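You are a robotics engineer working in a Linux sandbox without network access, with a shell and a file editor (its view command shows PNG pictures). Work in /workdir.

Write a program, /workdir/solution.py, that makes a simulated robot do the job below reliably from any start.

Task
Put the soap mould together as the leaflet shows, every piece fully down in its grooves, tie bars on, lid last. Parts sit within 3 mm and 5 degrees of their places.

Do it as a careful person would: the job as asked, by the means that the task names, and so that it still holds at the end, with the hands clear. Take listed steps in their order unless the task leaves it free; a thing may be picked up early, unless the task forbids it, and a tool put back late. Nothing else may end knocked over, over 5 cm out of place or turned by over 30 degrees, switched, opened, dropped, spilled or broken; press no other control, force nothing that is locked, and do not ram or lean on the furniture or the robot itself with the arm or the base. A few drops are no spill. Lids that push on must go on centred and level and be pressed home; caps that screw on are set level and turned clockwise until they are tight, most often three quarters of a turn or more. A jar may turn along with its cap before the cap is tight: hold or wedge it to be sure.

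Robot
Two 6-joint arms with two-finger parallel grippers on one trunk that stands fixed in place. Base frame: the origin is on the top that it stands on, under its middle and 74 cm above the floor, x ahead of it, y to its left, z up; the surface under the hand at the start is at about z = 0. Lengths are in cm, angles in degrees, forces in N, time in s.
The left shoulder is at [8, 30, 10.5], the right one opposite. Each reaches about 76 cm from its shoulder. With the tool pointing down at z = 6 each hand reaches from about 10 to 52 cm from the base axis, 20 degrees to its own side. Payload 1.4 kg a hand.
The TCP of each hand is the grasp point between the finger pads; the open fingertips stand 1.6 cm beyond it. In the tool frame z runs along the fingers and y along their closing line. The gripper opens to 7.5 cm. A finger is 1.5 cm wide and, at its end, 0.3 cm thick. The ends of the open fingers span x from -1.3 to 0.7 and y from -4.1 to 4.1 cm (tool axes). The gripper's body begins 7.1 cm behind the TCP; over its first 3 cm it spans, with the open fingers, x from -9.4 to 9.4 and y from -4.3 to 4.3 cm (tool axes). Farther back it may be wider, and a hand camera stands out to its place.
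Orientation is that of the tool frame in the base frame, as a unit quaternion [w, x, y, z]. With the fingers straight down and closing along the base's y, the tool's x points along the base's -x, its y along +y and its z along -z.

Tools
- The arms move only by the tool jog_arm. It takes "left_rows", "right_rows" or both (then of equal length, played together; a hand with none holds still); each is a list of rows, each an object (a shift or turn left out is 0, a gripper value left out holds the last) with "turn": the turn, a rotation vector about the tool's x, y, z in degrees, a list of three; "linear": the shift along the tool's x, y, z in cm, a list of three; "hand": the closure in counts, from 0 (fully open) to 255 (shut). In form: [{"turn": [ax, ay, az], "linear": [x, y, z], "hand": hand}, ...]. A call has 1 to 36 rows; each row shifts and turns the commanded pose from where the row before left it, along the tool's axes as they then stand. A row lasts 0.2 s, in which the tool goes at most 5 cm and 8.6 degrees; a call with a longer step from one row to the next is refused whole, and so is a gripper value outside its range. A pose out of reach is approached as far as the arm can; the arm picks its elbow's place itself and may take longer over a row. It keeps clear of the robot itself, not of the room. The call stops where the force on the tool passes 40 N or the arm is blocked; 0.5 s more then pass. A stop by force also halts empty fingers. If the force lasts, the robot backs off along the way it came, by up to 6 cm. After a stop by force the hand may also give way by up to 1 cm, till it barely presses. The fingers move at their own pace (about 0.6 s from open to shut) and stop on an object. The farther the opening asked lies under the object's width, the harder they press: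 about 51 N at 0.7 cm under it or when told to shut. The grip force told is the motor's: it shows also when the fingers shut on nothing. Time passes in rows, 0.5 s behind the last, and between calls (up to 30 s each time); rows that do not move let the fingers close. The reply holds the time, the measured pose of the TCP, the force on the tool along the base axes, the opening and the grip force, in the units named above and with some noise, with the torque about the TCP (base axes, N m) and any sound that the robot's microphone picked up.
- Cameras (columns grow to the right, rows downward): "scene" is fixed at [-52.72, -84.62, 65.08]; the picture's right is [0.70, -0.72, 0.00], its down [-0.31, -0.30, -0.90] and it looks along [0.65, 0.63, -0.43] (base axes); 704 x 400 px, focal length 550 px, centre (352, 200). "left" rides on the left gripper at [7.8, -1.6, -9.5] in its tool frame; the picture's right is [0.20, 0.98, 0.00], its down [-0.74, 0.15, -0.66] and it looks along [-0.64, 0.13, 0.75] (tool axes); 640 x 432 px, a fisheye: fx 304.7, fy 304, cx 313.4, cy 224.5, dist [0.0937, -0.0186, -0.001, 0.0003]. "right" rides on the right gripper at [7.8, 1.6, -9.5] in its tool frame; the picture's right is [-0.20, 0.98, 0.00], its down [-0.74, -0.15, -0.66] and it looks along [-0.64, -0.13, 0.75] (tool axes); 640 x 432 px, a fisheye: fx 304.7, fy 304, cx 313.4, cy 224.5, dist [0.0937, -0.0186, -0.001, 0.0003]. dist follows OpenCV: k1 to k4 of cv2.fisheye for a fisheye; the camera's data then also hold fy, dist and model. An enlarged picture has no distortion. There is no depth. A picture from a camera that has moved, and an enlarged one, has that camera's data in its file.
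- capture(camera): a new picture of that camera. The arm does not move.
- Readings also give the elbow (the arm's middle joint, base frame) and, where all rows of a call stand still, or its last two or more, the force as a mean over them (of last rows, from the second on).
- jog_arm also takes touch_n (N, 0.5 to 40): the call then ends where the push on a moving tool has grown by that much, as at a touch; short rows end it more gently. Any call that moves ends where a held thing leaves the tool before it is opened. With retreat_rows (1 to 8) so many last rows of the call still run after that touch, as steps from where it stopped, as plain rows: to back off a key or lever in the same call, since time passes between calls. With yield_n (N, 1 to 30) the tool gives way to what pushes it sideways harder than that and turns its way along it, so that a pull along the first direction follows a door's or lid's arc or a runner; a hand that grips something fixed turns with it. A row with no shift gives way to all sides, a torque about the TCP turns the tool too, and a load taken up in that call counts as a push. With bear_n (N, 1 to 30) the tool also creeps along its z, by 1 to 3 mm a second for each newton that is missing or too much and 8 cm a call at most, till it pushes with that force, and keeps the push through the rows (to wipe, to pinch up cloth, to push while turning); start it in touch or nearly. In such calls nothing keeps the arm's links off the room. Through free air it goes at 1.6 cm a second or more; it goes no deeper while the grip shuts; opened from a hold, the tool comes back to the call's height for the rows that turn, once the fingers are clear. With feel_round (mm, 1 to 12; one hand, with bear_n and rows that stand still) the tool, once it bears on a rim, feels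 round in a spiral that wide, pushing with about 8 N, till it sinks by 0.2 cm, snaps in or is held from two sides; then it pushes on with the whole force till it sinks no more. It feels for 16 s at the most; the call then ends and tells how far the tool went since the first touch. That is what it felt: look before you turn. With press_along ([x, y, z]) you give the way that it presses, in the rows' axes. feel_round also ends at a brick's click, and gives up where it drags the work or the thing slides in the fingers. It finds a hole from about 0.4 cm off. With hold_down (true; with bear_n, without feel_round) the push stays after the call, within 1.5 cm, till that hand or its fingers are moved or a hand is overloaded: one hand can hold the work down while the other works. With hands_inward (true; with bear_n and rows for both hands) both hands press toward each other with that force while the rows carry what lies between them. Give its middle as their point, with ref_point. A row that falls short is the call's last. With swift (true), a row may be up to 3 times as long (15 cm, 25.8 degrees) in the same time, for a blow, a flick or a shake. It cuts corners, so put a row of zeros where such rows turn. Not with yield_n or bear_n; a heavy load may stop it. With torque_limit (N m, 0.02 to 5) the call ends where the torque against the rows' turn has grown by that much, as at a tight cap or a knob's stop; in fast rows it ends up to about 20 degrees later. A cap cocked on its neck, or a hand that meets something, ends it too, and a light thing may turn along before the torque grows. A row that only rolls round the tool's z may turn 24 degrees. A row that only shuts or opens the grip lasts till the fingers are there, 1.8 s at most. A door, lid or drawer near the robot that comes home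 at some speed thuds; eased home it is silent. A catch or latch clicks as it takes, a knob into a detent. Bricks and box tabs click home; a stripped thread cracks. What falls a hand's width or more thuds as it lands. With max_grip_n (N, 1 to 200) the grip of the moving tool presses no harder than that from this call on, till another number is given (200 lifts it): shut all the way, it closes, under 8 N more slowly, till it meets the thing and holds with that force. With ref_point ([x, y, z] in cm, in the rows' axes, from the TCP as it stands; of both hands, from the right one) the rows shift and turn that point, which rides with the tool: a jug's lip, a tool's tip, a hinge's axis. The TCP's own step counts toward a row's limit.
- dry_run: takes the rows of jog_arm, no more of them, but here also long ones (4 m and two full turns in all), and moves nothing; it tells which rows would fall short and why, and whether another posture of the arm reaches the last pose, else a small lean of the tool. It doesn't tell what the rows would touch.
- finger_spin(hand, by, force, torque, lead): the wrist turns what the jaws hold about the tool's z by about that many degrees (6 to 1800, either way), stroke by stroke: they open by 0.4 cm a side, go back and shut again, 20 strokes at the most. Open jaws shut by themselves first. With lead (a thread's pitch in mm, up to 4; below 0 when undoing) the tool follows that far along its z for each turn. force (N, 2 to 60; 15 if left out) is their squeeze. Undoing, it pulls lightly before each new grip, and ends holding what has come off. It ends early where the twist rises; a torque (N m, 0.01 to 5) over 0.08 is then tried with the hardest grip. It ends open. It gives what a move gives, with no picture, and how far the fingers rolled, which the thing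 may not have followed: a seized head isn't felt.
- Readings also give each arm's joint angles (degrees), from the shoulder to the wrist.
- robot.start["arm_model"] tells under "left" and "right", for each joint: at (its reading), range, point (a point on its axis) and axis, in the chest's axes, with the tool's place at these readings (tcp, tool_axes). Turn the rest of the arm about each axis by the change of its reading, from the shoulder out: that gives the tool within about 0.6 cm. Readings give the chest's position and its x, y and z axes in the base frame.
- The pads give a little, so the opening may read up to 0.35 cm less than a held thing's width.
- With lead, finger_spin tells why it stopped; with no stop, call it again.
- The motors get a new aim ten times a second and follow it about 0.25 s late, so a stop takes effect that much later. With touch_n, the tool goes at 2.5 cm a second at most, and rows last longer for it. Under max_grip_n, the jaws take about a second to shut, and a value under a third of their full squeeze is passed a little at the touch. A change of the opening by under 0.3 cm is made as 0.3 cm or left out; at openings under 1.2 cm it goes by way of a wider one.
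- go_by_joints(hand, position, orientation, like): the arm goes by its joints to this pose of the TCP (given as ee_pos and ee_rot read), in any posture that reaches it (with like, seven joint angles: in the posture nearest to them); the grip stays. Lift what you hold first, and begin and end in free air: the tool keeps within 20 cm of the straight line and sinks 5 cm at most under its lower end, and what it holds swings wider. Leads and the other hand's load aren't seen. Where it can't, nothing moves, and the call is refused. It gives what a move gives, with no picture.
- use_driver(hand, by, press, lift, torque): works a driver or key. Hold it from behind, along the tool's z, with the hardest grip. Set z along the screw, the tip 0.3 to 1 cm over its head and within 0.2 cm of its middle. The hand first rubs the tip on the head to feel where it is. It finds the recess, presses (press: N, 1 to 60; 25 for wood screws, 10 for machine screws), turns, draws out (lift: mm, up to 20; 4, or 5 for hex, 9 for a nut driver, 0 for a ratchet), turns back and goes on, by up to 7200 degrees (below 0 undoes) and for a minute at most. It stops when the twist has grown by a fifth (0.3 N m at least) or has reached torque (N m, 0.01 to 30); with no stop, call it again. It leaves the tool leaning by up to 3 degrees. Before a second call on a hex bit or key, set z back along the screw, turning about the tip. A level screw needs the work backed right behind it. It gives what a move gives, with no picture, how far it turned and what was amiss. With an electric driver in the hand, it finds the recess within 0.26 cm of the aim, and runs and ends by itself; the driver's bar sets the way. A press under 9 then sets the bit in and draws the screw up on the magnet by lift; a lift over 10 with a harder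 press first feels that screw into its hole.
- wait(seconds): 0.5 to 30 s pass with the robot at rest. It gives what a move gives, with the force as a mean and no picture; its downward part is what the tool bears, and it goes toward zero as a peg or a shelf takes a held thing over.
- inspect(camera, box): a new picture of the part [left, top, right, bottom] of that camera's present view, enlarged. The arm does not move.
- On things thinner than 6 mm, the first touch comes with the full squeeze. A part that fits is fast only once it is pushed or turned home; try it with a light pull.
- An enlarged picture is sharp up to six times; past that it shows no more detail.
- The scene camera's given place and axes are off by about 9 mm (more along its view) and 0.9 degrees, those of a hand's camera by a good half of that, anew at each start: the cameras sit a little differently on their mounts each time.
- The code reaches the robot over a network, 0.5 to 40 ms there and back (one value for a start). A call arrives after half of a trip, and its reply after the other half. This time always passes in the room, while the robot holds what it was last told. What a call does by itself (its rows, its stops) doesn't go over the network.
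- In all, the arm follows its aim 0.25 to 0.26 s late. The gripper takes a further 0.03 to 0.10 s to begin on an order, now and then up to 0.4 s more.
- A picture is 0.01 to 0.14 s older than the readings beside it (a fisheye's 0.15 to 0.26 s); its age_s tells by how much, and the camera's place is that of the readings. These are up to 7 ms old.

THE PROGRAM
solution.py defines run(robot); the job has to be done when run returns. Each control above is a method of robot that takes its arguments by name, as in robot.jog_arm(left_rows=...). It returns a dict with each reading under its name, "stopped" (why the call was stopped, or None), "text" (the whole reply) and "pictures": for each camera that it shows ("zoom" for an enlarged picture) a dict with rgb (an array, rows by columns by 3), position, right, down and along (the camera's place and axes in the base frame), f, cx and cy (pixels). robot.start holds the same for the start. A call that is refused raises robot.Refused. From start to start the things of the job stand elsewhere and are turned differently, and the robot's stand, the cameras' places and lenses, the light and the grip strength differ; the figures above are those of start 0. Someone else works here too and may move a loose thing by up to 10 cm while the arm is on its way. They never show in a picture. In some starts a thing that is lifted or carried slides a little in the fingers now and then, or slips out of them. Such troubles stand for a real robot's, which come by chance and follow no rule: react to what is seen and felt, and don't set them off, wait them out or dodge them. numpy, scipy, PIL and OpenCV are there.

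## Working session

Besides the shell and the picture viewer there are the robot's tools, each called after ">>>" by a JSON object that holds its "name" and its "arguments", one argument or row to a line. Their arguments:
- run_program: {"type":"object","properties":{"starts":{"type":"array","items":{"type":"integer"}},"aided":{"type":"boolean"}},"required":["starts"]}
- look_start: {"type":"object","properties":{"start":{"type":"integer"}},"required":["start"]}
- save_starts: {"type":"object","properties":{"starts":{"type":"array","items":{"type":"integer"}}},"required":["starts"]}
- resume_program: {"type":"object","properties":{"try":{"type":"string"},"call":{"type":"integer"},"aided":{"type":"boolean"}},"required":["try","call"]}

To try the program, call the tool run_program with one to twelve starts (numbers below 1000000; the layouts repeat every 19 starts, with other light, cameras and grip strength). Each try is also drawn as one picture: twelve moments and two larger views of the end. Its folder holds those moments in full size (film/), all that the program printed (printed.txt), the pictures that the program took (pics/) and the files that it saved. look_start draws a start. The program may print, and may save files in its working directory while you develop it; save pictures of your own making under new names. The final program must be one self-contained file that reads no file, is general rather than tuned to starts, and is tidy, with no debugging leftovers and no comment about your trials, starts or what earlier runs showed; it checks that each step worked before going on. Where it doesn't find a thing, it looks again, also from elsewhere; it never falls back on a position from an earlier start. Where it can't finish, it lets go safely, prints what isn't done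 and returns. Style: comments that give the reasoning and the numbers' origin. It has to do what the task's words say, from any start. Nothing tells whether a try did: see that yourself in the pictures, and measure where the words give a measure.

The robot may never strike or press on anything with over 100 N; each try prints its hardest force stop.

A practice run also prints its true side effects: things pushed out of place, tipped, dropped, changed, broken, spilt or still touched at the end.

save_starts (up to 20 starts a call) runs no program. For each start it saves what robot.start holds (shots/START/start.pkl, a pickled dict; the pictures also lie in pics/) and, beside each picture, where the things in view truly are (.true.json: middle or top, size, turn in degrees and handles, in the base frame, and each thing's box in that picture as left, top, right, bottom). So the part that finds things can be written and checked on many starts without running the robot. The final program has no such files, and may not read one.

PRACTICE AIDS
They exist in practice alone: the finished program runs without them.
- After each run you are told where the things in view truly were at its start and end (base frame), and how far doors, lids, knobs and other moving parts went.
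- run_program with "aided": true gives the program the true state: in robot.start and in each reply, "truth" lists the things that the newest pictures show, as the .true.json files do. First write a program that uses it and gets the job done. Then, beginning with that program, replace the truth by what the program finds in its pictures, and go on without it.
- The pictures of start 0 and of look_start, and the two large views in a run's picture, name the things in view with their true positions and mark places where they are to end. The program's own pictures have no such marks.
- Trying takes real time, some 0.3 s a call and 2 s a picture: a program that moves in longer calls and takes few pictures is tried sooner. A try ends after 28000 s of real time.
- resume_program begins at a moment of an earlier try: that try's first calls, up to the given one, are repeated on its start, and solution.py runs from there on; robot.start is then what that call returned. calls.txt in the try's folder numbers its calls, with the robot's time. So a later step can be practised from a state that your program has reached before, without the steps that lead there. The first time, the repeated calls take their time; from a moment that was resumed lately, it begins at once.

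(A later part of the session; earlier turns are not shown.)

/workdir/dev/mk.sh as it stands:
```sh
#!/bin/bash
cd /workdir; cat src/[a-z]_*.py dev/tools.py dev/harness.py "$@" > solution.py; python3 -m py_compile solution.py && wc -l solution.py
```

```bash
cd /workdir && md5sum solution.py old/final_a.py && ls runs/049_start201 && ls runs/049_start201/pics | tail -30 | tr '\n' ' ' && cat runs/049_start201/pics/$(ls runs/049_start201/pics | grep 'right.json' | tail -1) | head -c 600; cat runs/049_*/printed.txt | sort | uniq -c
```

```text
da6cc959cca67c57f691d43560b448df  solution.py
da6cc959cca67c57f691d43560b448df  old/final_a.py
calls.txt
film
film.png
pics
printed.txt
solution.py
660_zoom.json 660_zoom.png 661_zoom.json 661_zoom.png 662_left.json 662_left.png 665_right.json 665_right.png 666_zoom.json 666_zoom.png 667_zoom.json 667_zoom.png 668_left.json 668_left.png 670_right.json 670_right.png 671_zoom.json 671_zoom.png 672_zoom.json 672_zoom.png 673_left.json 673_left.png 678_right.json 678_right.png 679_zoom.json 679_zoom.png 680_zoom.json 680_zoom.png 681_left.json 681_left.png {"position": [7.86, -17.73, 26.91], "right": [-0.7026, 0.6866, 0.1871], "down": [0.1984, -0.0636, 0.9781], "along": [0.6834, 0.7243, -0.0915], "f": 304.7, "cx": 313.4, "cy": 224.5, "fy": 304.0, "dist": [0.0937, -0.0186, -0.001, 0.0003], "model": "fisheye", "age_s": 0.214}     12 The soap mould is put together.
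      1 Trying again: the end board met something before it was lined up
```

```bash
cd /workdir && rm -f pics/m.png && python3 - <<'E'
import glob,cv2,numpy as np,os
ims=[]
for d in sorted(glob.glob('runs/049_*')):
    fs=sorted(f for f in glob.glob(d+'/pics/*.png') if 'zoom' not in f and 'scene' not in f)
    side=[os.path.basename(f)[4] for f in fs]; s=''.join(side)
    k=s.index('l',s.index('r'*40))-1      # the right hand's last picture before the lid is fetched
    im=cv2.imread(fs[k]); cv2.putText(im,d[-3:]+':'+os.path.basename(fs[k])[:3],(60,30),0,.9,(255,255,0),2)
    ims.append(cv2.resize(im,None,fx=.8,fy=.8,interpolation=cv2.INTER_AREA))
cv2.imwrite('pics/m.png',np.vstack([np.hstack(ims[r:r+3]) for r in range(0,12,3)]))
E
```

```text
(no output)
```

View /workdir/pics/m.png

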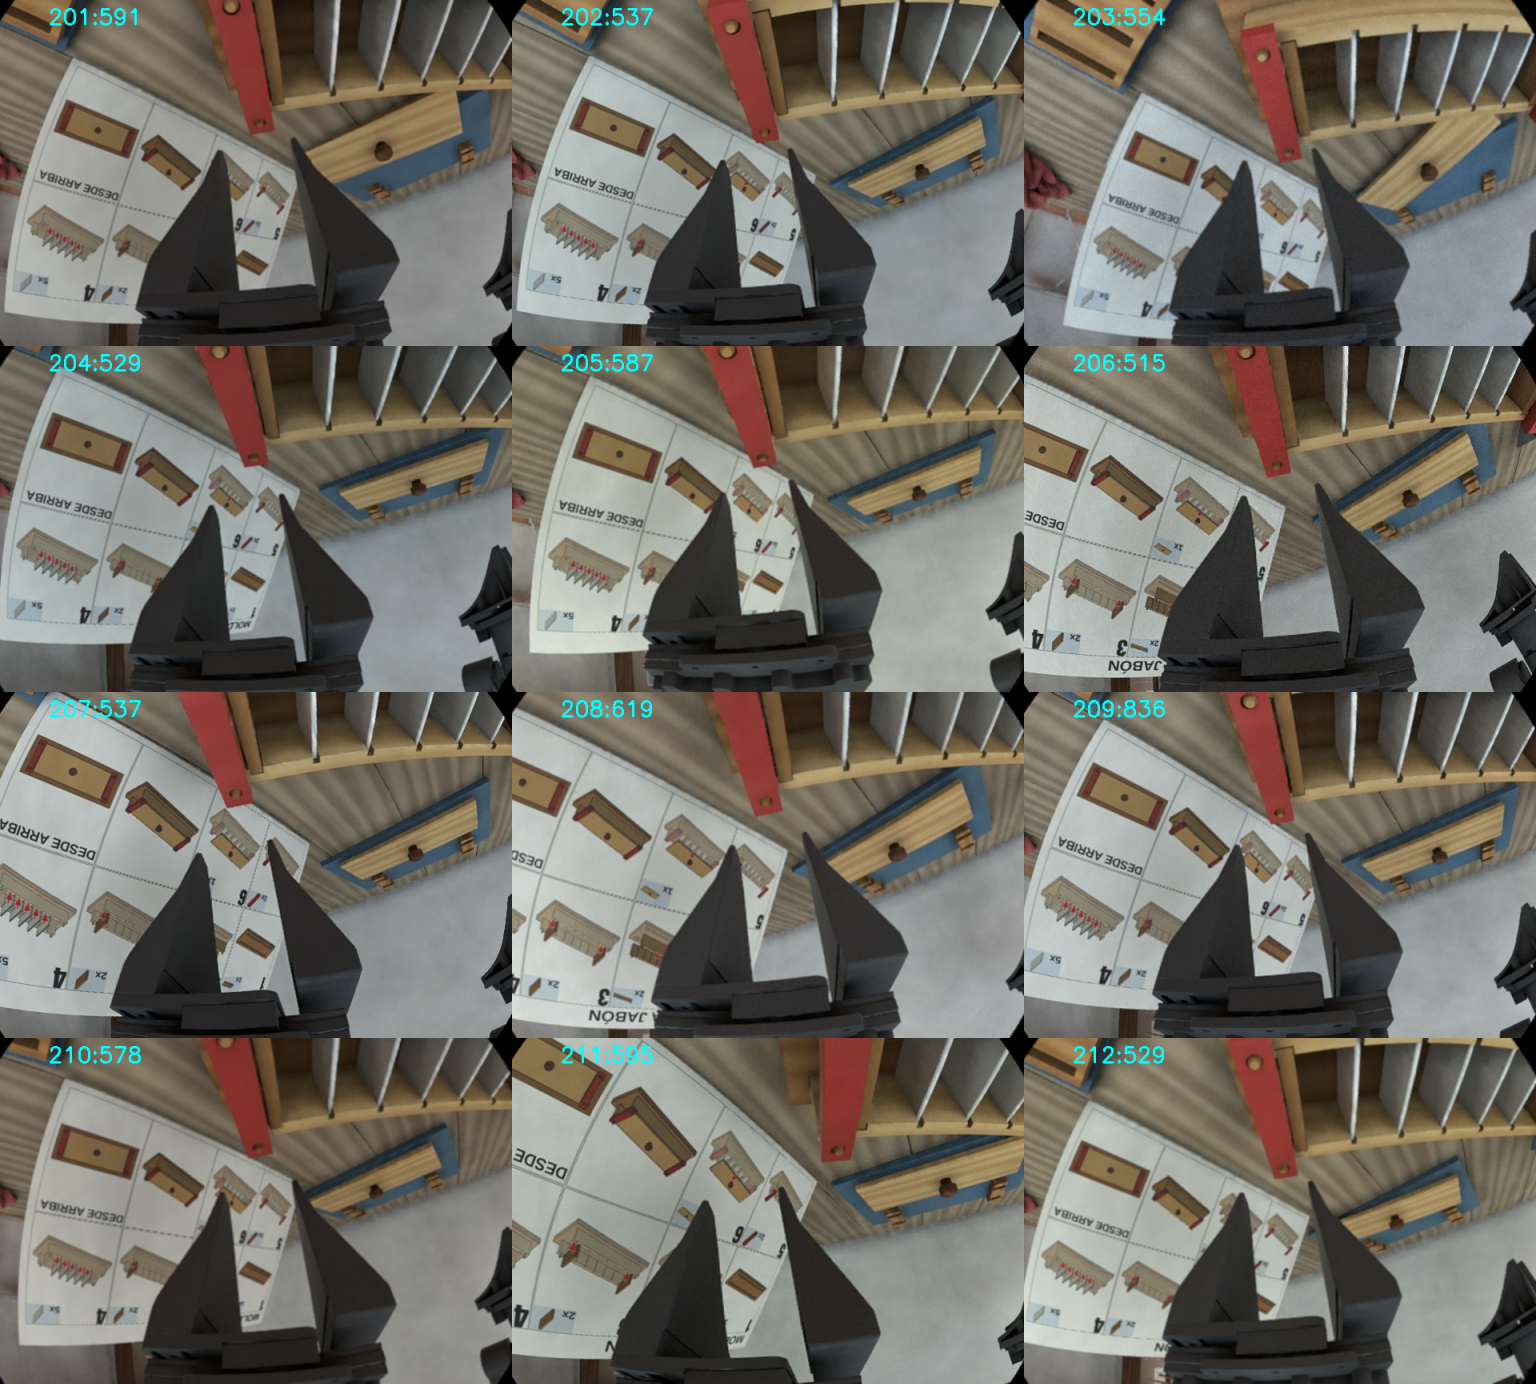

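>>> {"name": "run_program", "arguments": {
  "starts": [213,214,215,216,217,218,219],
  "aided": false
}}

```text
start 213: the program ran to its end; ended at 575 s after 396 calls; force stops 0; side effects: none; picture: runs/050_start213/film.png
truly, at the start (base frame, cm): soap mould base middle [30.3, 7.3, 1.3], turned -172.0 degrees; grooved side middle [40.7, 49.6, 6.0], turned -7.0 degrees; grooved side middle [40.1, 44.2, 6.0], turned 173.0 degrees; mould lid middle [38.9, 33.9, 3.4], turned -7.0 degrees; end board middle [50.5, -26.5, 4.4], turned 0.0 degrees; end board middle [45.9, -26.5, 4.4], turned 0.0 degrees; divider middle [41.3, -26.5, 4.2], turned 0.0 degrees; divider middle [36.7, -26.5, 4.2], turned 0.0 degrees; divider middle [32.1, -26.5, 4.2], turned 0.0 degrees; divider middle [27.5, -26.5, 4.2], turned 0.0 degrees; divider middle [22.9, -26.5, 4.2], turned 0.0 degrees; tie bar middle [24.7, -36.0, 2.2], turned 103.0 degrees; tie bar middle [21.4, -42.3, 2.2], turned 95.0 degrees; soap mould dividers board middle [36.5, -31.5, 1.5], turned -90.0 degrees; soap mould sides board middle [39.6, 39.7, 1.5], turned -97.0 degrees; leaflet middle [64.5, 2.0, 13.3], turned -90.0 degrees
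truly, at the end (base frame, cm): soap mould base middle [27.2, 6.3, 1.3], turned 148.0 degrees; grooved side middle [29.9, 10.5, 5.8], turned -32.0 degrees; grooved side middle [24.6, 2.2, 5.8], turned 148.0 degrees; mould lid middle [38.9, 33.9, 3.4], turned -6.0 degrees; end board middle [38.6, -0.9, 5.6], turned -33.0 degrees; end board middle [15.8, 13.5, 5.6], turned -32.0 degrees; divider middle [41.3, -26.5, 4.2], turned 0.0 degrees; divider middle [36.7, -26.5, 4.2], turned 0.0 degrees; divider middle [32.1, -26.5, 4.2], turned 0.0 degrees; divider middle [27.5, -26.5, 4.2], turned 0.0 degrees; divider middle [23.4, -25.5, 5.8], turned -2.0 degrees; tie bar middle [24.7, -36.0, 2.2], turned 103.0 degrees; tie bar middle [21.4, -42.3, 2.2], turned 95.0 degrees; soap mould dividers board middle [36.5, -31.5, 1.5], turned -90.0 degrees; soap mould sides board middle [39.6, 39.7, 1.5], turned -96.0 degrees
Trying again: the divider met something before it was lined up
Trying again: the divider met something before it was lined up
Trying again: the divider met something before it was lined up
Trying again: the divider met something before it was lined up
Trying again: the divider met something before it was lined up
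Stopped: the divider could not be put in. Not done: divider, divider, divider, divider, divider, tie bar, tie bar, clearing the right hand, lid, clearing the left hand, clearing the right hand

start 214: the program ran to its end; ended at 1480 s after 818 calls; force stops 0; side effects: none; picture: runs/050_start214/film.png
truly, at the start (base frame, cm): soap mould base middle [21.0, -3.1, 1.3], turned -64.0 degrees; grooved side middle [36.4, 44.0, 6.0], turned -8.0 degrees; grooved side middle [35.6, 38.5, 6.0], turned 172.0 degrees; mould lid middle [34.1, 28.3, 3.4], turned -8.0 degrees; end board middle [50.5, -31.5, 4.4], turned 0.0 degrees; end board middle [45.9, -31.5, 4.4], turned 0.0 degrees; divider middle [41.3, -31.5, 4.2], turned 0.0 degrees; divider middle [36.7, -31.5, 4.2], turned 0.0 degrees; divider middle [32.1, -31.5, 4.2], turned 0.0 degrees; divider middle [27.5, -31.5, 4.2], turned 0.0 degrees; divider middle [22.9, -31.5, 4.2], turned 0.0 degrees; tie bar middle [29.6, -50.7, 0.8], turned -90.0 degrees; tie bar middle [43.0, -46.0, 2.2], turned -4.0 degrees; soap mould dividers board middle [36.5, -36.5, 1.5], turned -90.0 degrees; soap mould sides board middle [34.9, 34.1, 1.5], turned -98.0 degrees; leaflet middle [64.5, -3.0, 13.3], turned -90.0 degrees
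truly, at the end (base frame, cm): soap mould base middle [27.5, 6.2, 1.3], turned -27.0 degrees; grooved side middle [29.7, 10.5, 5.8], turned -27.0 degrees; grooved side middle [25.2, 1.8, 5.8], turned 153.0 degrees; mould lid middle [27.5, 6.2, 10.2], turned -27.0 degrees; tie bar middle [13.9, 13.2, 9.4], turned -28.0 degrees; tie bar middle [41.1, -0.8, 9.4], turned 152.0 degrees; soap mould dividers board middle [36.5, -36.5, 1.5], turned -90.0 degrees; soap mould sides board middle [35.0, 34.2, 1.5], turned -98.0 degrees
Trying again: the side slipped out
Trying again: the end board slipped out
The soap mould is put together.

start 215: the program ran to its end; ended at 816 s after 609 calls; force stops 0; side effects: none; picture: runs/050_start215/film.png
truly, at the start (base frame, cm): soap mould base middle [30.6, 1.1, 1.3], turned -4.0 degrees; grooved side middle [40.4, 55.0, 6.0], turned -6.0 degrees; grooved side middle [39.8, 49.5, 6.0], turned 174.0 degrees; mould lid middle [35.8, 34.0, 3.4], turned -34.0 degrees; end board middle [50.9, -22.4, 4.4], turned 0.0 degrees; end board middle [46.3, -22.3, 4.4], turned 0.0 degrees; divider middle [41.7, -22.3, 4.2], turned 0.0 degrees; divider middle [37.1, -22.3, 4.2], turned 0.0 degrees; divider middle [32.5, -22.2, 4.2], turned 0.0 degrees; divider middle [27.9, -22.2, 4.2], turned 0.0 degrees; divider middle [23.3, -22.1, 4.2], turned 0.0 degrees; tie bar middle [33.3, -36.2, 2.2], turned -20.0 degrees; tie bar middle [50.2, -40.3, 0.8], turned -85.0 degrees; soap mould dividers board middle [36.8, -27.3, 1.5], turned -90.0 degrees; soap mould sides board middle [39.3, 45.0, 1.5], turned -96.0 degrees; leaflet middle [64.5, 7.0, 13.3], turned -90.0 degrees
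truly, at the end (base frame, cm): soap mould base middle [28.1, 5.6, 1.3], turned -36.0 degrees; grooved side middle [31.0, 9.6, 5.8], turned -36.0 degrees; grooved side middle [25.1, 1.6, 5.8], turned 144.0 degrees; mould lid middle [28.1, 5.5, 10.2], turned -36.0 degrees; end board middle [17.1, 13.5, 5.6], turned -36.0 degrees; tie bar middle [15.6, 14.5, 9.4], turned -37.0 degrees; tie bar middle [40.5, -3.3, 9.4], turned -36.0 degrees; soap mould dividers board middle [36.9, -27.3, 1.5], turned -90.0 degrees; soap mould sides board middle [39.3, 45.0, 1.5], turned -96.0 degrees
The soap mould is put together.

start 216: the program ran to its end; ended at 859 s after 974 calls; force stops 0; side effects: none; picture: runs/050_start216/film.png
truly, at the start (base frame, cm): soap mould base middle [25.6, 7.6, 1.3], turned 85.0 degrees; grooved side middle [34.8, 53.8, 6.0], turned -1.0 degrees; grooved side middle [34.7, 48.3, 6.0], turned 179.0 degrees; mould lid middle [34.6, 38.0, 3.4], turned -1.0 degrees; end board middle [50.5, -21.5, 4.4], turned 0.0 degrees; end board middle [45.9, -21.5, 4.4], turned 0.0 degrees; divider middle [41.3, -21.5, 4.2], turned 0.0 degrees; divider middle [36.7, -21.5, 4.2], turned 0.0 degrees; divider middle [32.1, -21.5, 4.2], turned 0.0 degrees; divider middle [27.5, -21.5, 4.2], turned 0.0 degrees; divider middle [22.9, -21.5, 4.2], turned 0.0 degrees; tie bar middle [21.1, -36.7, 2.2], turned 82.0 degrees; tie bar middle [36.7, -34.7, 2.2], turned 125.0 degrees; soap mould dividers board middle [36.5, -26.5, 1.5], turned -90.0 degrees; soap mould sides board middle [34.7, 43.8, 1.5], turned -91.0 degrees; leaflet middle [63.8, 7.4, 13.3], turned -90.0 degrees
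truly, at the end (base frame, cm): soap mould base middle [26.5, 6.4, 1.3], turned 148.0 degrees; grooved side middle [29.2, 10.6, 5.8], turned -32.0 degrees; grooved side middle [23.9, 2.2, 5.8], turned 148.0 degrees; mould lid middle [26.4, 6.4, 10.2], turned -31.0 degrees; tie bar middle [39.5, -1.6, 9.4], turned 148.0 degrees; tie bar middle [13.5, 14.4, 9.4], turned 149.0 degrees; soap mould sides board middle [34.7, 43.8, 1.5], turned -91.0 degrees; soap mould dividers board middle [36.5, -26.5, 1.5], turned -90.0 degrees
The soap mould is put together.

start 217: the program ran to its end; ended at 766 s after 587 calls; force stops 0; side effects: none; picture: runs/050_start217/film.png
truly, at the start (base frame, cm): soap mould base middle [26.7, 0.3, 1.3], turned -174.0 degrees; grooved side middle [37.0, 52.3, 6.0], turned -1.0 degrees; grooved side middle [36.9, 46.8, 6.0], turned 179.0 degrees; mould lid middle [34.6, 27.7, 3.2], turned 146.0 degrees; end board middle [50.5, -21.5, 4.4], turned 0.0 degrees; end board middle [45.9, -21.5, 4.4], turned 0.0 degrees; divider middle [41.3, -21.5, 4.2], turned 0.0 degrees; divider middle [36.7, -21.5, 4.2], turned 0.0 degrees; divider middle [32.1, -21.5, 4.2], turned 0.0 degrees; divider middle [27.5, -21.5, 4.2], turned 0.0 degrees; divider middle [22.9, -21.5, 4.2], turned 0.0 degrees; tie bar middle [40.1, -36.8, 2.2], turned -88.0 degrees; tie bar middle [20.4, -34.0, 2.2], turned 120.0 degrees; soap mould dividers board middle [36.5, -26.5, 1.5], turned -90.0 degrees; soap mould sides board middle [36.9, 42.3, 1.5], turned -91.0 degrees; leaflet middle [64.5, 7.0, 13.3], turned -90.0 degrees
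truly, at the end (base frame, cm): soap mould base middle [28.3, 5.5, 1.3], turned 148.0 degrees; grooved side middle [30.9, 9.7, 5.8], turned -32.0 degrees; grooved side middle [25.6, 1.4, 5.8], turned 148.0 degrees; mould lid middle [28.2, 5.5, 10.2], turned 148.0 degrees; tie bar middle [15.2, 13.7, 9.4], turned -32.0 degrees; tie bar middle [41.2, -2.5, 9.4], turned 147.0 degrees; soap mould sides board middle [36.9, 42.3, 1.5], turned -91.0 degrees; soap mould dividers board middle [36.5, -26.5, 1.5], turned -90.0 degrees
The soap mould is put together.

start 218: the program ran to its end; ended at 734 s after 556 calls; force stops 0; side effects: none; picture: runs/050_start218/film.png
truly, at the start (base frame, cm): soap mould base middle [25.7, 0.8, 1.3], turned 14.0 degrees; grooved side middle [37.4, 43.2, 6.0], turned -2.0 degrees; grooved side middle [37.2, 37.7, 6.0], turned 178.0 degrees; mould lid middle [36.5, 25.1, 3.4], turned 178.0 degrees; end board middle [50.5, -31.5, 4.4], turned 0.0 degrees; end board middle [45.9, -31.5, 4.4], turned 0.0 degrees; divider middle [41.3, -31.5, 4.2], turned 0.0 degrees; divider middle [36.7, -31.5, 4.2], turned 0.0 degrees; divider middle [32.1, -31.5, 4.2], turned 0.0 degrees; divider middle [27.5, -31.5, 4.2], turned 0.0 degrees; divider middle [22.9, -31.5, 4.2], turned 0.0 degrees; tie bar middle [28.6, -47.0, 2.2], turned -80.0 degrees; tie bar middle [53.3, -47.5, 2.2], turned 89.0 degrees; soap mould sides board middle [37.0, 33.2, 1.5], turned -92.0 degrees; soap mould dividers board middle [36.5, -36.5, 1.5], turned -90.0 degrees; leaflet middle [64.3, -2.7, 13.3], turned -89.0 degrees
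truly, at the end (base frame, cm): soap mould base middle [27.7, 4.3, 1.3], turned -32.0 degrees; grooved side middle [30.4, 8.5, 5.8], turned -32.0 degrees; grooved side middle [25.0, 0.1, 5.8], turned 148.0 degrees; mould lid middle [27.7, 4.3, 10.2], turned 148.0 degrees; tie bar middle [14.7, 12.4, 9.4], turned -33.0 degrees; tie bar middle [40.7, -3.8, 9.4], turned 147.0 degrees; soap mould dividers board middle [36.5, -36.5, 1.5], turned -90.0 degrees; soap mould sides board middle [37.0, 33.2, 1.5], turned -92.0 degrees
The soap mould is put together.

start 219: the program ran to its end; ended at 862 s after 715 calls; force stops 0; side effects: none; picture: runs/050_start219/film.png
truly, at the start (base frame, cm): soap mould base middle [29.4, -0.7, 1.3], turned -173.0 degrees; grooved side middle [41.0, 49.8, 6.0], turned -6.0 degrees; grooved side middle [40.4, 44.3, 6.0], turned 174.0 degrees; mould lid middle [36.8, 27.8, 3.4], turned -128.0 degrees; end board middle [50.5, -26.5, 4.4], turned 0.0 degrees; end board middle [45.9, -26.5, 4.4], turned 0.0 degrees; divider middle [41.3, -26.5, 4.2], turned 0.0 degrees; divider middle [36.7, -26.5, 4.2], turned 0.0 degrees; divider middle [32.1, -26.5, 4.2], turned 0.0 degrees; divider middle [27.5, -26.5, 4.2], turned 0.0 degrees; divider middle [22.9, -26.5, 4.2], turned 0.0 degrees; tie bar middle [15.4, -36.9, 0.8], turned -178.0 degrees; tie bar middle [39.9, -41.8, 2.2], turned -158.0 degrees; soap mould dividers board middle [36.5, -31.5, 1.5], turned -90.0 degrees; soap mould sides board middle [39.9, 39.9, 1.5], turned -96.0 degrees; leaflet middle [64.5, 2.0, 13.3], turned -90.0 degrees
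truly, at the end (base frame, cm): soap mould base middle [28.1, 3.6, 1.3], turned 145.0 degrees; grooved side middle [31.0, 7.6, 5.8], turned -35.0 degrees; grooved side middle [25.2, -0.4, 5.8], turned 145.0 degrees; mould lid middle [28.0, 3.6, 10.2], turned 145.0 degrees; tie bar middle [40.7, -5.2, 9.4], turned -36.0 degrees; tie bar middle [15.6, 12.3, 9.4], turned -36.0 degrees; soap mould dividers board middle [36.5, -31.5, 1.5], turned -90.0 degrees; soap mould sides board middle [39.9, 39.9, 1.5], turned -96.0 degrees
The soap mould is put together.
```

```bash
cd /workdir && sed -n '225,300p' runs/050_start213/calls.txt | awk '{printf "%s:%s ", $1, substr($4,1,3)}'; echo; ls runs/050_start213/pics | grep png | awk -F_ '$1>225 && $1<300' | tr '\n' ' '; bash dev/mk.sh
```

```text
225:jog 226:jog 227:jog 228:cap 229:jog 230:jog 231:cap 232:jog 233:jog 234:jog 235:jog 236:cap 237:ins 238:jog 239:jog 240:jog 241:jog 242:jog 243:cap 244:ins 245:jog 246:jog 247:jog 248:jog 249:jog 250:jog 251:jog 252:cap 253:jog 254:cap 255:ins 256:jog 257:cap 258:ins 259:jog 260:jog 261:jog 262:cap 263:ins 264:jog 265:jog 266:jog 267:jog 268:cap 269:ins 270:jog 271:jog 272:jog 273:jog 274:jog 275:jog 276:jog 277:jog 278:jog 279:jog 280:cap 281:ins 282:jog 283:jog 284:jog 285:jog 286:jog 287:jog 288:cap 289:jog 290:jog 291:jog 292:cap 293:jog 294:jog 295:jog 296:cap 297:jog 298:cap 299:jog 300:cap 
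227_right.png 228_zoom.png 230_right.png 231_zoom.png 233_right.png 236_right.png 238_right.png 246_right.png 252_right.png 254_right.png 257_right.png 261_right.png 264_right.png 270_right.png 271_zoom.png 277_right.png 278_zoom.png 287_right.png 289_right.png 290_zoom.png 292_right.png 293_zoom.png 297_right.png 298_zoom.png 2336 solution.py
```

>>> {"name": "run_program", "arguments": {
  "starts": [213,210],
  "aided": true
}}

```text
start 213: the program ran to its end; ended at 805 s after 650 calls; force stops 0; side effects: none; picture: runs/051_start213/film.png
truly, at the start (base frame, cm): soap mould base middle [30.3, 7.3, 1.3], turned -172.0 degrees; grooved side middle [40.7, 49.6, 6.0], turned -7.0 degrees; grooved side middle [40.1, 44.2, 6.0], turned 173.0 degrees; mould lid middle [38.9, 33.9, 3.4], turned -7.0 degrees; end board middle [50.5, -26.5, 4.4], turned 0.0 degrees; end board middle [45.9, -26.5, 4.4], turned 0.0 degrees; divider middle [41.3, -26.5, 4.2], turned 0.0 degrees; divider middle [36.7, -26.5, 4.2], turned 0.0 degrees; divider middle [32.1, -26.5, 4.2], turned 0.0 degrees; divider middle [27.5, -26.5, 4.2], turned 0.0 degrees; divider middle [22.9, -26.5, 4.2], turned 0.0 degrees; tie bar middle [24.7, -36.0, 2.2], turned 103.0 degrees; tie bar middle [21.4, -42.3, 2.2], turned 95.0 degrees; soap mould dividers board middle [36.5, -31.5, 1.5], turned -90.0 degrees; soap mould sides board middle [39.6, 39.7, 1.5], turned -97.0 degrees; leaflet middle [64.5, 2.0, 13.3], turned -90.0 degrees
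truly, at the end (base frame, cm): soap mould base middle [27.2, 6.5, 1.3], turned 148.0 degrees; grooved side middle [29.9, 10.7, 5.8], turned -32.0 degrees; grooved side middle [24.5, 2.3, 5.8], turned 148.0 degrees; mould lid middle [27.3, 6.5, 10.2], turned -32.0 degrees; tie bar middle [40.2, -1.7, 9.4], turned 147.0 degrees; tie bar middle [14.2, 14.7, 9.4], turned 148.0 degrees; soap mould dividers board middle [36.5, -31.5, 1.5], turned -90.0 degrees; soap mould sides board middle [39.6, 39.7, 1.5], turned -96.0 degrees
SLID 56 side [-0.11 -0.   -0.63  0.06  0.61  0.15]
STOPPED 88 stopped in row 5 (left hand): the held thing left the tool; the commanded pose is now the measured one
Trying again: the side slipped out
FIND 89 95 side True lean 0 err [ 0.05 -0.02  0.14] tilt 0/0
SLID 155 end board [-0.01  0.02 -0.89 -0.65 -4.73 -0.45]
The soap mould is put together.
B(27,6,-33) s+35 s+63 e++38 e++36 d++45 d++54 d++50 d++44 d++62 t+45 t+45

start 210: the program ran to its end; ended at 730 s after 579 calls; force stops 0; side effects: none; picture: runs/051_start210/film.png
truly, at the start (base frame, cm): soap mould base middle [29.2, 5.2, 1.3], turned 22.0 degrees; grooved side middle [41.6, 53.4, 6.0], turned 5.0 degrees; grooved side middle [42.1, 47.9, 6.0], turned -175.0 degrees; mould lid middle [43.1, 37.6, 3.4], turned 5.0 degrees; end board middle [50.2, -21.7, 4.4], turned 3.0 degrees; end board middle [45.6, -22.0, 4.4], turned 3.0 degrees; divider middle [41.0, -22.2, 4.2], turned 3.0 degrees; divider middle [36.4, -22.5, 4.2], turned 3.0 degrees; divider middle [31.8, -22.8, 4.2], turned 3.0 degrees; divider middle [27.2, -23.0, 4.2], turned 3.0 degrees; divider middle [22.6, -23.3, 4.2], turned 3.0 degrees; tie bar middle [33.4, -36.3, 2.2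], turned -153.0 degrees; tie bar middle [51.5, -36.2, 2.2], turned -39.0 degrees; soap mould dividers board middle [36.5, -27.5, 1.5], turned -87.0 degrees; soap mould sides board middle [42.5, 43.4, 1.5], turned -85.0 degrees; leaflet middle [64.5, 7.0, 13.3], turned -90.0 degrees
truly, at the end (base frame, cm): soap mould base middle [28.7, 6.5, 1.3], turned -30.0 degrees; grooved side middle [31.2, 10.8, 5.8], turned -30.0 degrees; grooved side middle [26.1, 2.2, 5.8], turned 150.0 degrees; mould lid middle [28.7, 6.4, 10.2], turned -30.0 degrees; end board middle [17.0, 13.3, 5.6], turned -30.0 degrees; tie bar middle [15.4, 14.1, 9.4], turned -31.0 degrees; tie bar middle [41.9, -1.2, 9.4], turned -31.0 degrees; soap mould dividers board middle [36.5, -27.5, 1.5], turned -87.0 degrees; soap mould sides board middle [42.5, 43.4, 1.5], turned -85.0 degrees
SLID 92 side [-0.12 -0.07 -1.28 -0.44 -0.15  0.2 ]
SLID 161 end board [-0.59  0.01  0.1  -0.8   0.48 -0.69]
SLID 327 divider [-0.42  0.01 -0.17 -0.4  -0.37 -0.61]
SLID 332 divider [ 0.61 -0.04 -0.65  0.65 -2.31  0.24]
The soap mould is put together.
B(28,6,-32) s+33 s+48 e++47 e++45 d++39 d++50 d++38 d++42 d++49 t+43 t+37
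```

```bash
cd /workdir && cp old/final_a.py solution.py
```

```text
(no output)
```

```bash
cd /workdir && md5sum solution.py && sed -n '288,400p' runs/050_start213/calls.txt | awk '{printf "%s:%s ", $1, substr($4,1,3)}'; echo; ls runs/050_start213/pics | grep png | awk -F_ '$1>205' | tr '\n' ' '; rm -f pics/m.png; python3 - <<'E'
import glob,cv2,numpy as np,os
fs=sorted(f for f in glob.glob('/workdir/runs/050_start213/pics/*_right.png') if 230<int(os.path.basename(f)[:3])<345)
ims=[]
for f in fs[:20]:
    im=cv2.imread(f); cv2.putText(im,os.path.basename(f)[:3],(60,30),0,.9,(255,255,0),2); ims.append(cv2.resize(im,None,fx=.6,fy=.6,interpolation=cv2.INTER_AREA))
while len(ims)%4: ims.append(ims[0]*0)
cv2.imwrite('/workdir/pics/m.png',np.vstack([np.hstack(ims[r:r+4]) for r in range(0,len(ims),4)]))
E
```

```text
da6cc959cca67c57f691d43560b448df  solution.py
288:cap 289:jog 290:jog 291:jog 292:cap 293:jog 294:jog 295:jog 296:cap 297:jog 298:cap 299:jog 300:cap 301:jog 302:cap 303:jog 304:cap 305:jog 306:cap 307:jog 308:cap 309:jog 310:cap 311:jog 312:cap 313:jog 314:cap 315:jog 316:jog 317:cap 318:jog 319:jog 320:jog 321:jog 322:cap 323:ins 324:jog 325:jog 326:jog 327:jog 328:jog 329:cap 330:jog 331:jog 332:cap 333:jog 334:cap 335:jog 336:cap 337:jog 338:jog 339:jog 340:jog 341:jog 342:jog 343:jog 344:jog 345:cap 346:jog 347:cap 348:jog 349:cap 350:jog 351:cap 352:jog 353:jog 354:jog 355:jog 356:cap 357:ins 358:jog 359:jog 360:jog 361:jog 362:cap 363:ins 364:jog 365:jog 366:jog 367:jog 368:jog 369:cap 370:ins 371:jog 372:jog 373:jog 374:jog 375:jog 376:jog 377:jog 378:jog 379:cap 380:jog 381:cap 382:jog 383:cap 384:jog 385:jog 386:jog 387:jog 388:jog 389:jog 390:cap 391:jog 392:jog 393:jog 394:jog 395:jog 396:jog 
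208_right.png 212_right.png 216_right.png 217_zoom.png 223_right.png 224_zoom.png 227_right.png 228_zoom.png 230_right.png 231_zoom.png 233_right.png 236_right.png 238_right.png 246_right.png 252_right.png 254_right.png 257_right.png 261_right.png 264_right.png 270_right.png 271_zoom.png 277_right.png 278_zoom.png 287_right.png 289_right.png 290_zoom.png 292_right.png 293_zoom.png 297_right.png 298_zoom.png 304_right.png 305_zoom.png 316_right.png 317_zoom.png 325_right.png 329_right.png 334_right.png 336_right.png 338_right.png 341_right.png 343_right.png 345_right.png 347_right.png 350_right.png 352_right.png 354_right.png 357_right.png 363_right.png 364_zoom.png 370_right.png 373_right.png 375_right.png 378_right.png 387_right.png 389_right.png 391_right.png 394_right.png 399_right.png 400_zoom.png 405_right.png 406_zoom.png 412_right.png 413_zoom.png 423_right.png 425_right.png 427_right.png 435_right.png 
```

View /workdir/pics/m.png

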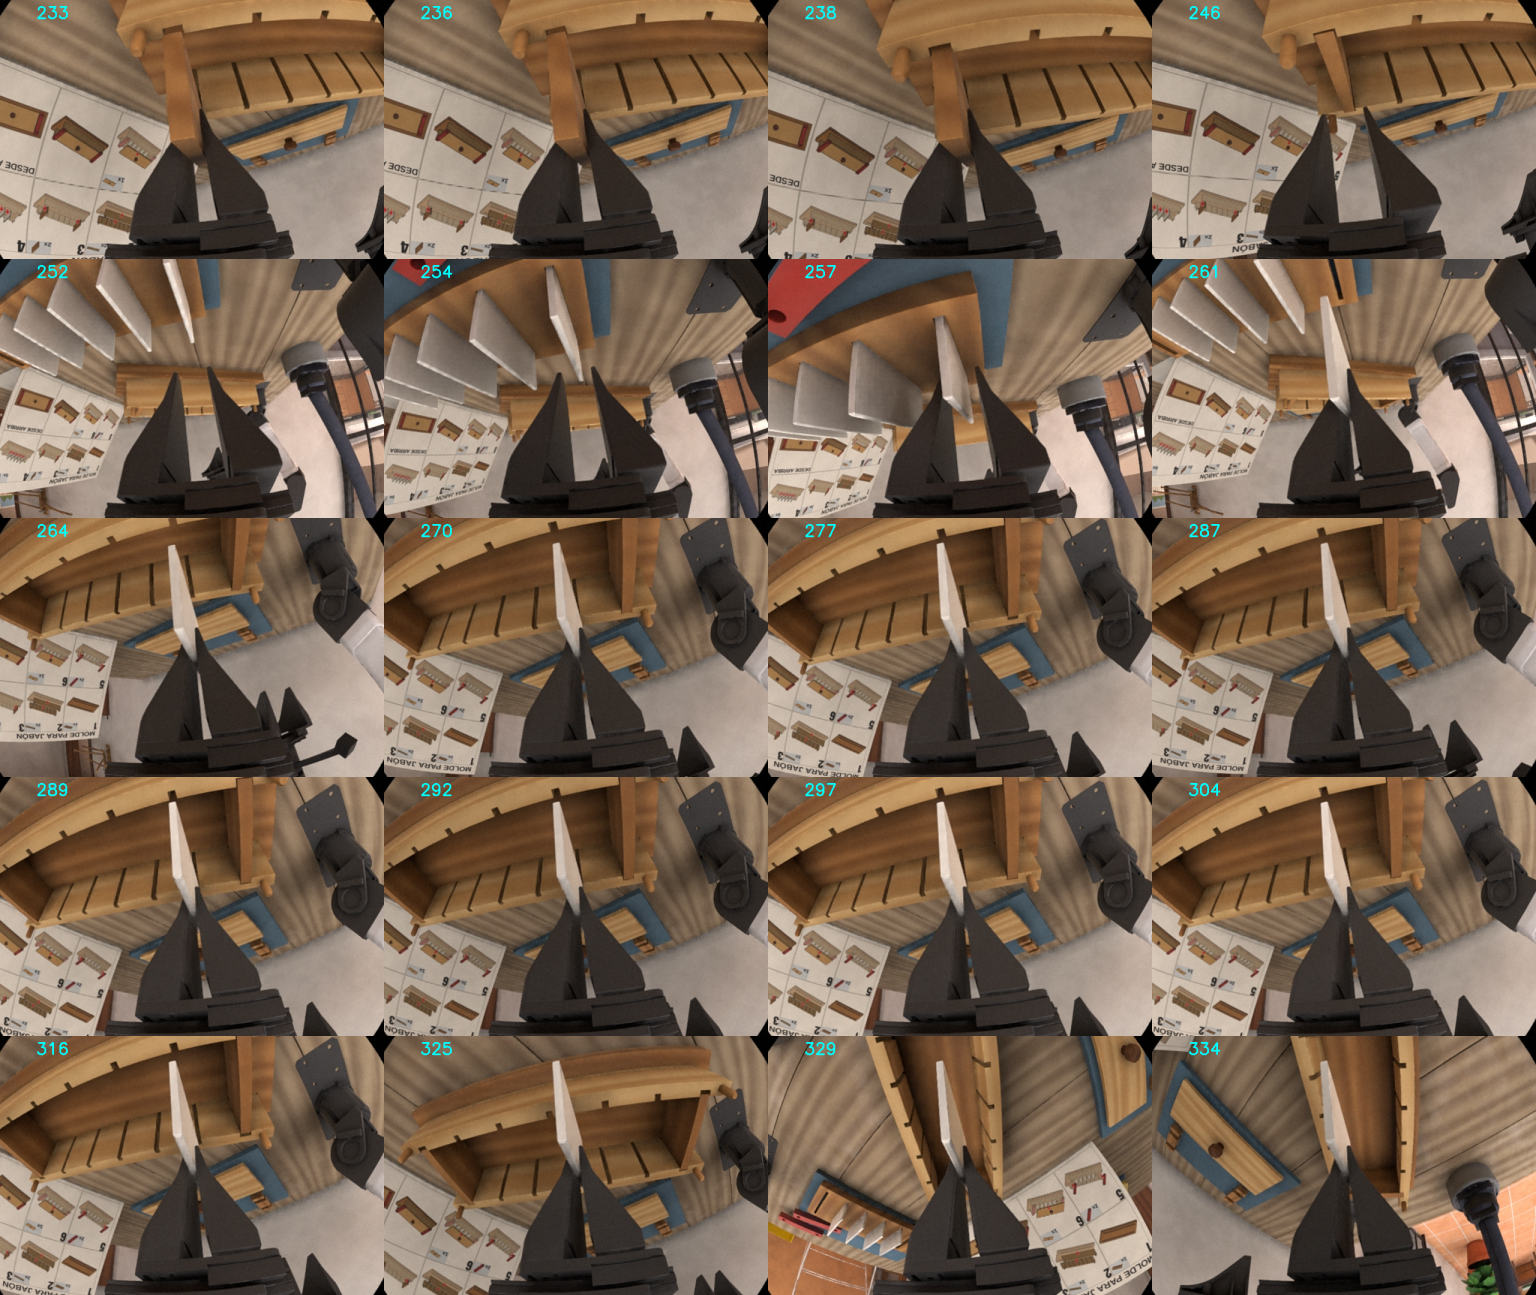

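```bash
cd /workdir; md5sum solution.py old/final_a.py; cat src/[a-z]_*.py | md5sum; ls runs | tail -30; cat runs/050_start213/printed.txt; sed -n 225,300p runs/050_start213/calls.txt | cut -c1-260
```

```text
da6cc959cca67c57f691d43560b448df  solution.py
da6cc959cca67c57f691d43560b448df  old/final_a.py
da6cc959cca67c57f691d43560b448df  -
048_start135
048_start136
048_start137
048_start138
048_start140
048_start141
048_start142
048_start143
048_start144
049_start201
049_start202
049_start203
049_start204
049_start205
049_start206
049_start207
049_start208
049_start209
049_start210
049_start211
049_start212
050_start213
050_start214
050_start215
050_start216
050_start217
050_start218
050_start219
051_start210
051_start213
Trying again: the divider met something before it was lined up
Trying again: the divider met something before it was lined up
Trying again: the divider met something before it was lined up
Trying again: the divider met something before it was lined up
Trying again: the divider met something before it was lined up
Stopped: the divider could not be put in. Not done: divider, divider, divider, divider, divider, tie bar, tie bar, clearing the right hand, lid, clearing the left hand, clearing the right hand
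225 277.7 s jog_arm
226 279.3 s jog_arm
227 281.0 s jog_arm
228 281.0 s capture
229 283.1 s jog_arm
230 286.7 s jog_arm
231 286.7 s capture
232 289.6 s jog_arm
233 290.6 s jog_arm
234 291.5 s jog_arm
235 292.4 s jog_arm
236 292.4 s capture
237 293.6 s inspect
238 295.2 s jog_arm
239 296.8 s jog_arm
240 298.3 s jog_arm
241 299.8 s jog_arm
242 301.3 s jog_arm
243 301.4 s capture
244 302.4 s inspect
245 304.1 s jog_arm
246 305.6 s jog_arm
247 307.1 s jog_arm
248 308.1 s jog_arm
249 309.2 s jog_arm
250 310.1 s jog_arm
251 311.4 s jog_arm
252 311.4 s capture
253 313.8 s jog_arm
254 313.8 s capture
255 314.6 s inspect
256 316.3 s jog_arm
257 316.3 s capture
258 317.0 s inspect
259 318.0 s jog_arm
260 318.9 s jog_arm
261 319.9 s jog_arm
262 319.9 s capture
263 320.5 s inspect
264 321.6 s jog_arm
265 322.5 s jog_arm
266 323.5 s jog_arm
267 324.4 s jog_arm
268 324.4 s capture
269 325.4 s inspect
270 326.5 s jog_arm
271 327.4 s jog_arm
272 328.3 s jog_arm
273 329.8 s jog_arm
274 331.3 s jog_arm
275 333.1 s jog_arm
276 334.6 s jog_arm
277 336.1 s jog_arm
278 337.6 s jog_arm
279 339.1 s jog_arm
280 339.1 s capture
281 340.2 s inspect
282 341.9 s jog_arm
283 343.4 s jog_arm
284 344.4 s jog_arm
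285 345.5 s jog_arm
286 346.7 s jog_arm
287 348.2 s jog_arm
288 348.2 s capture
289 349.2 s jog_arm
290 350.3 s jog_arm
291 354.1 s jog_arm
292 354.1 s capture
293 355.2 s jog_arm
294 357.8 s jog_arm
295 362.7 s jog_arm
296 362.7 s capture
297 374.2 s jog_arm
298 374.2 s capture
299 378.3 s jog_arm
300 378.3 s capture
```

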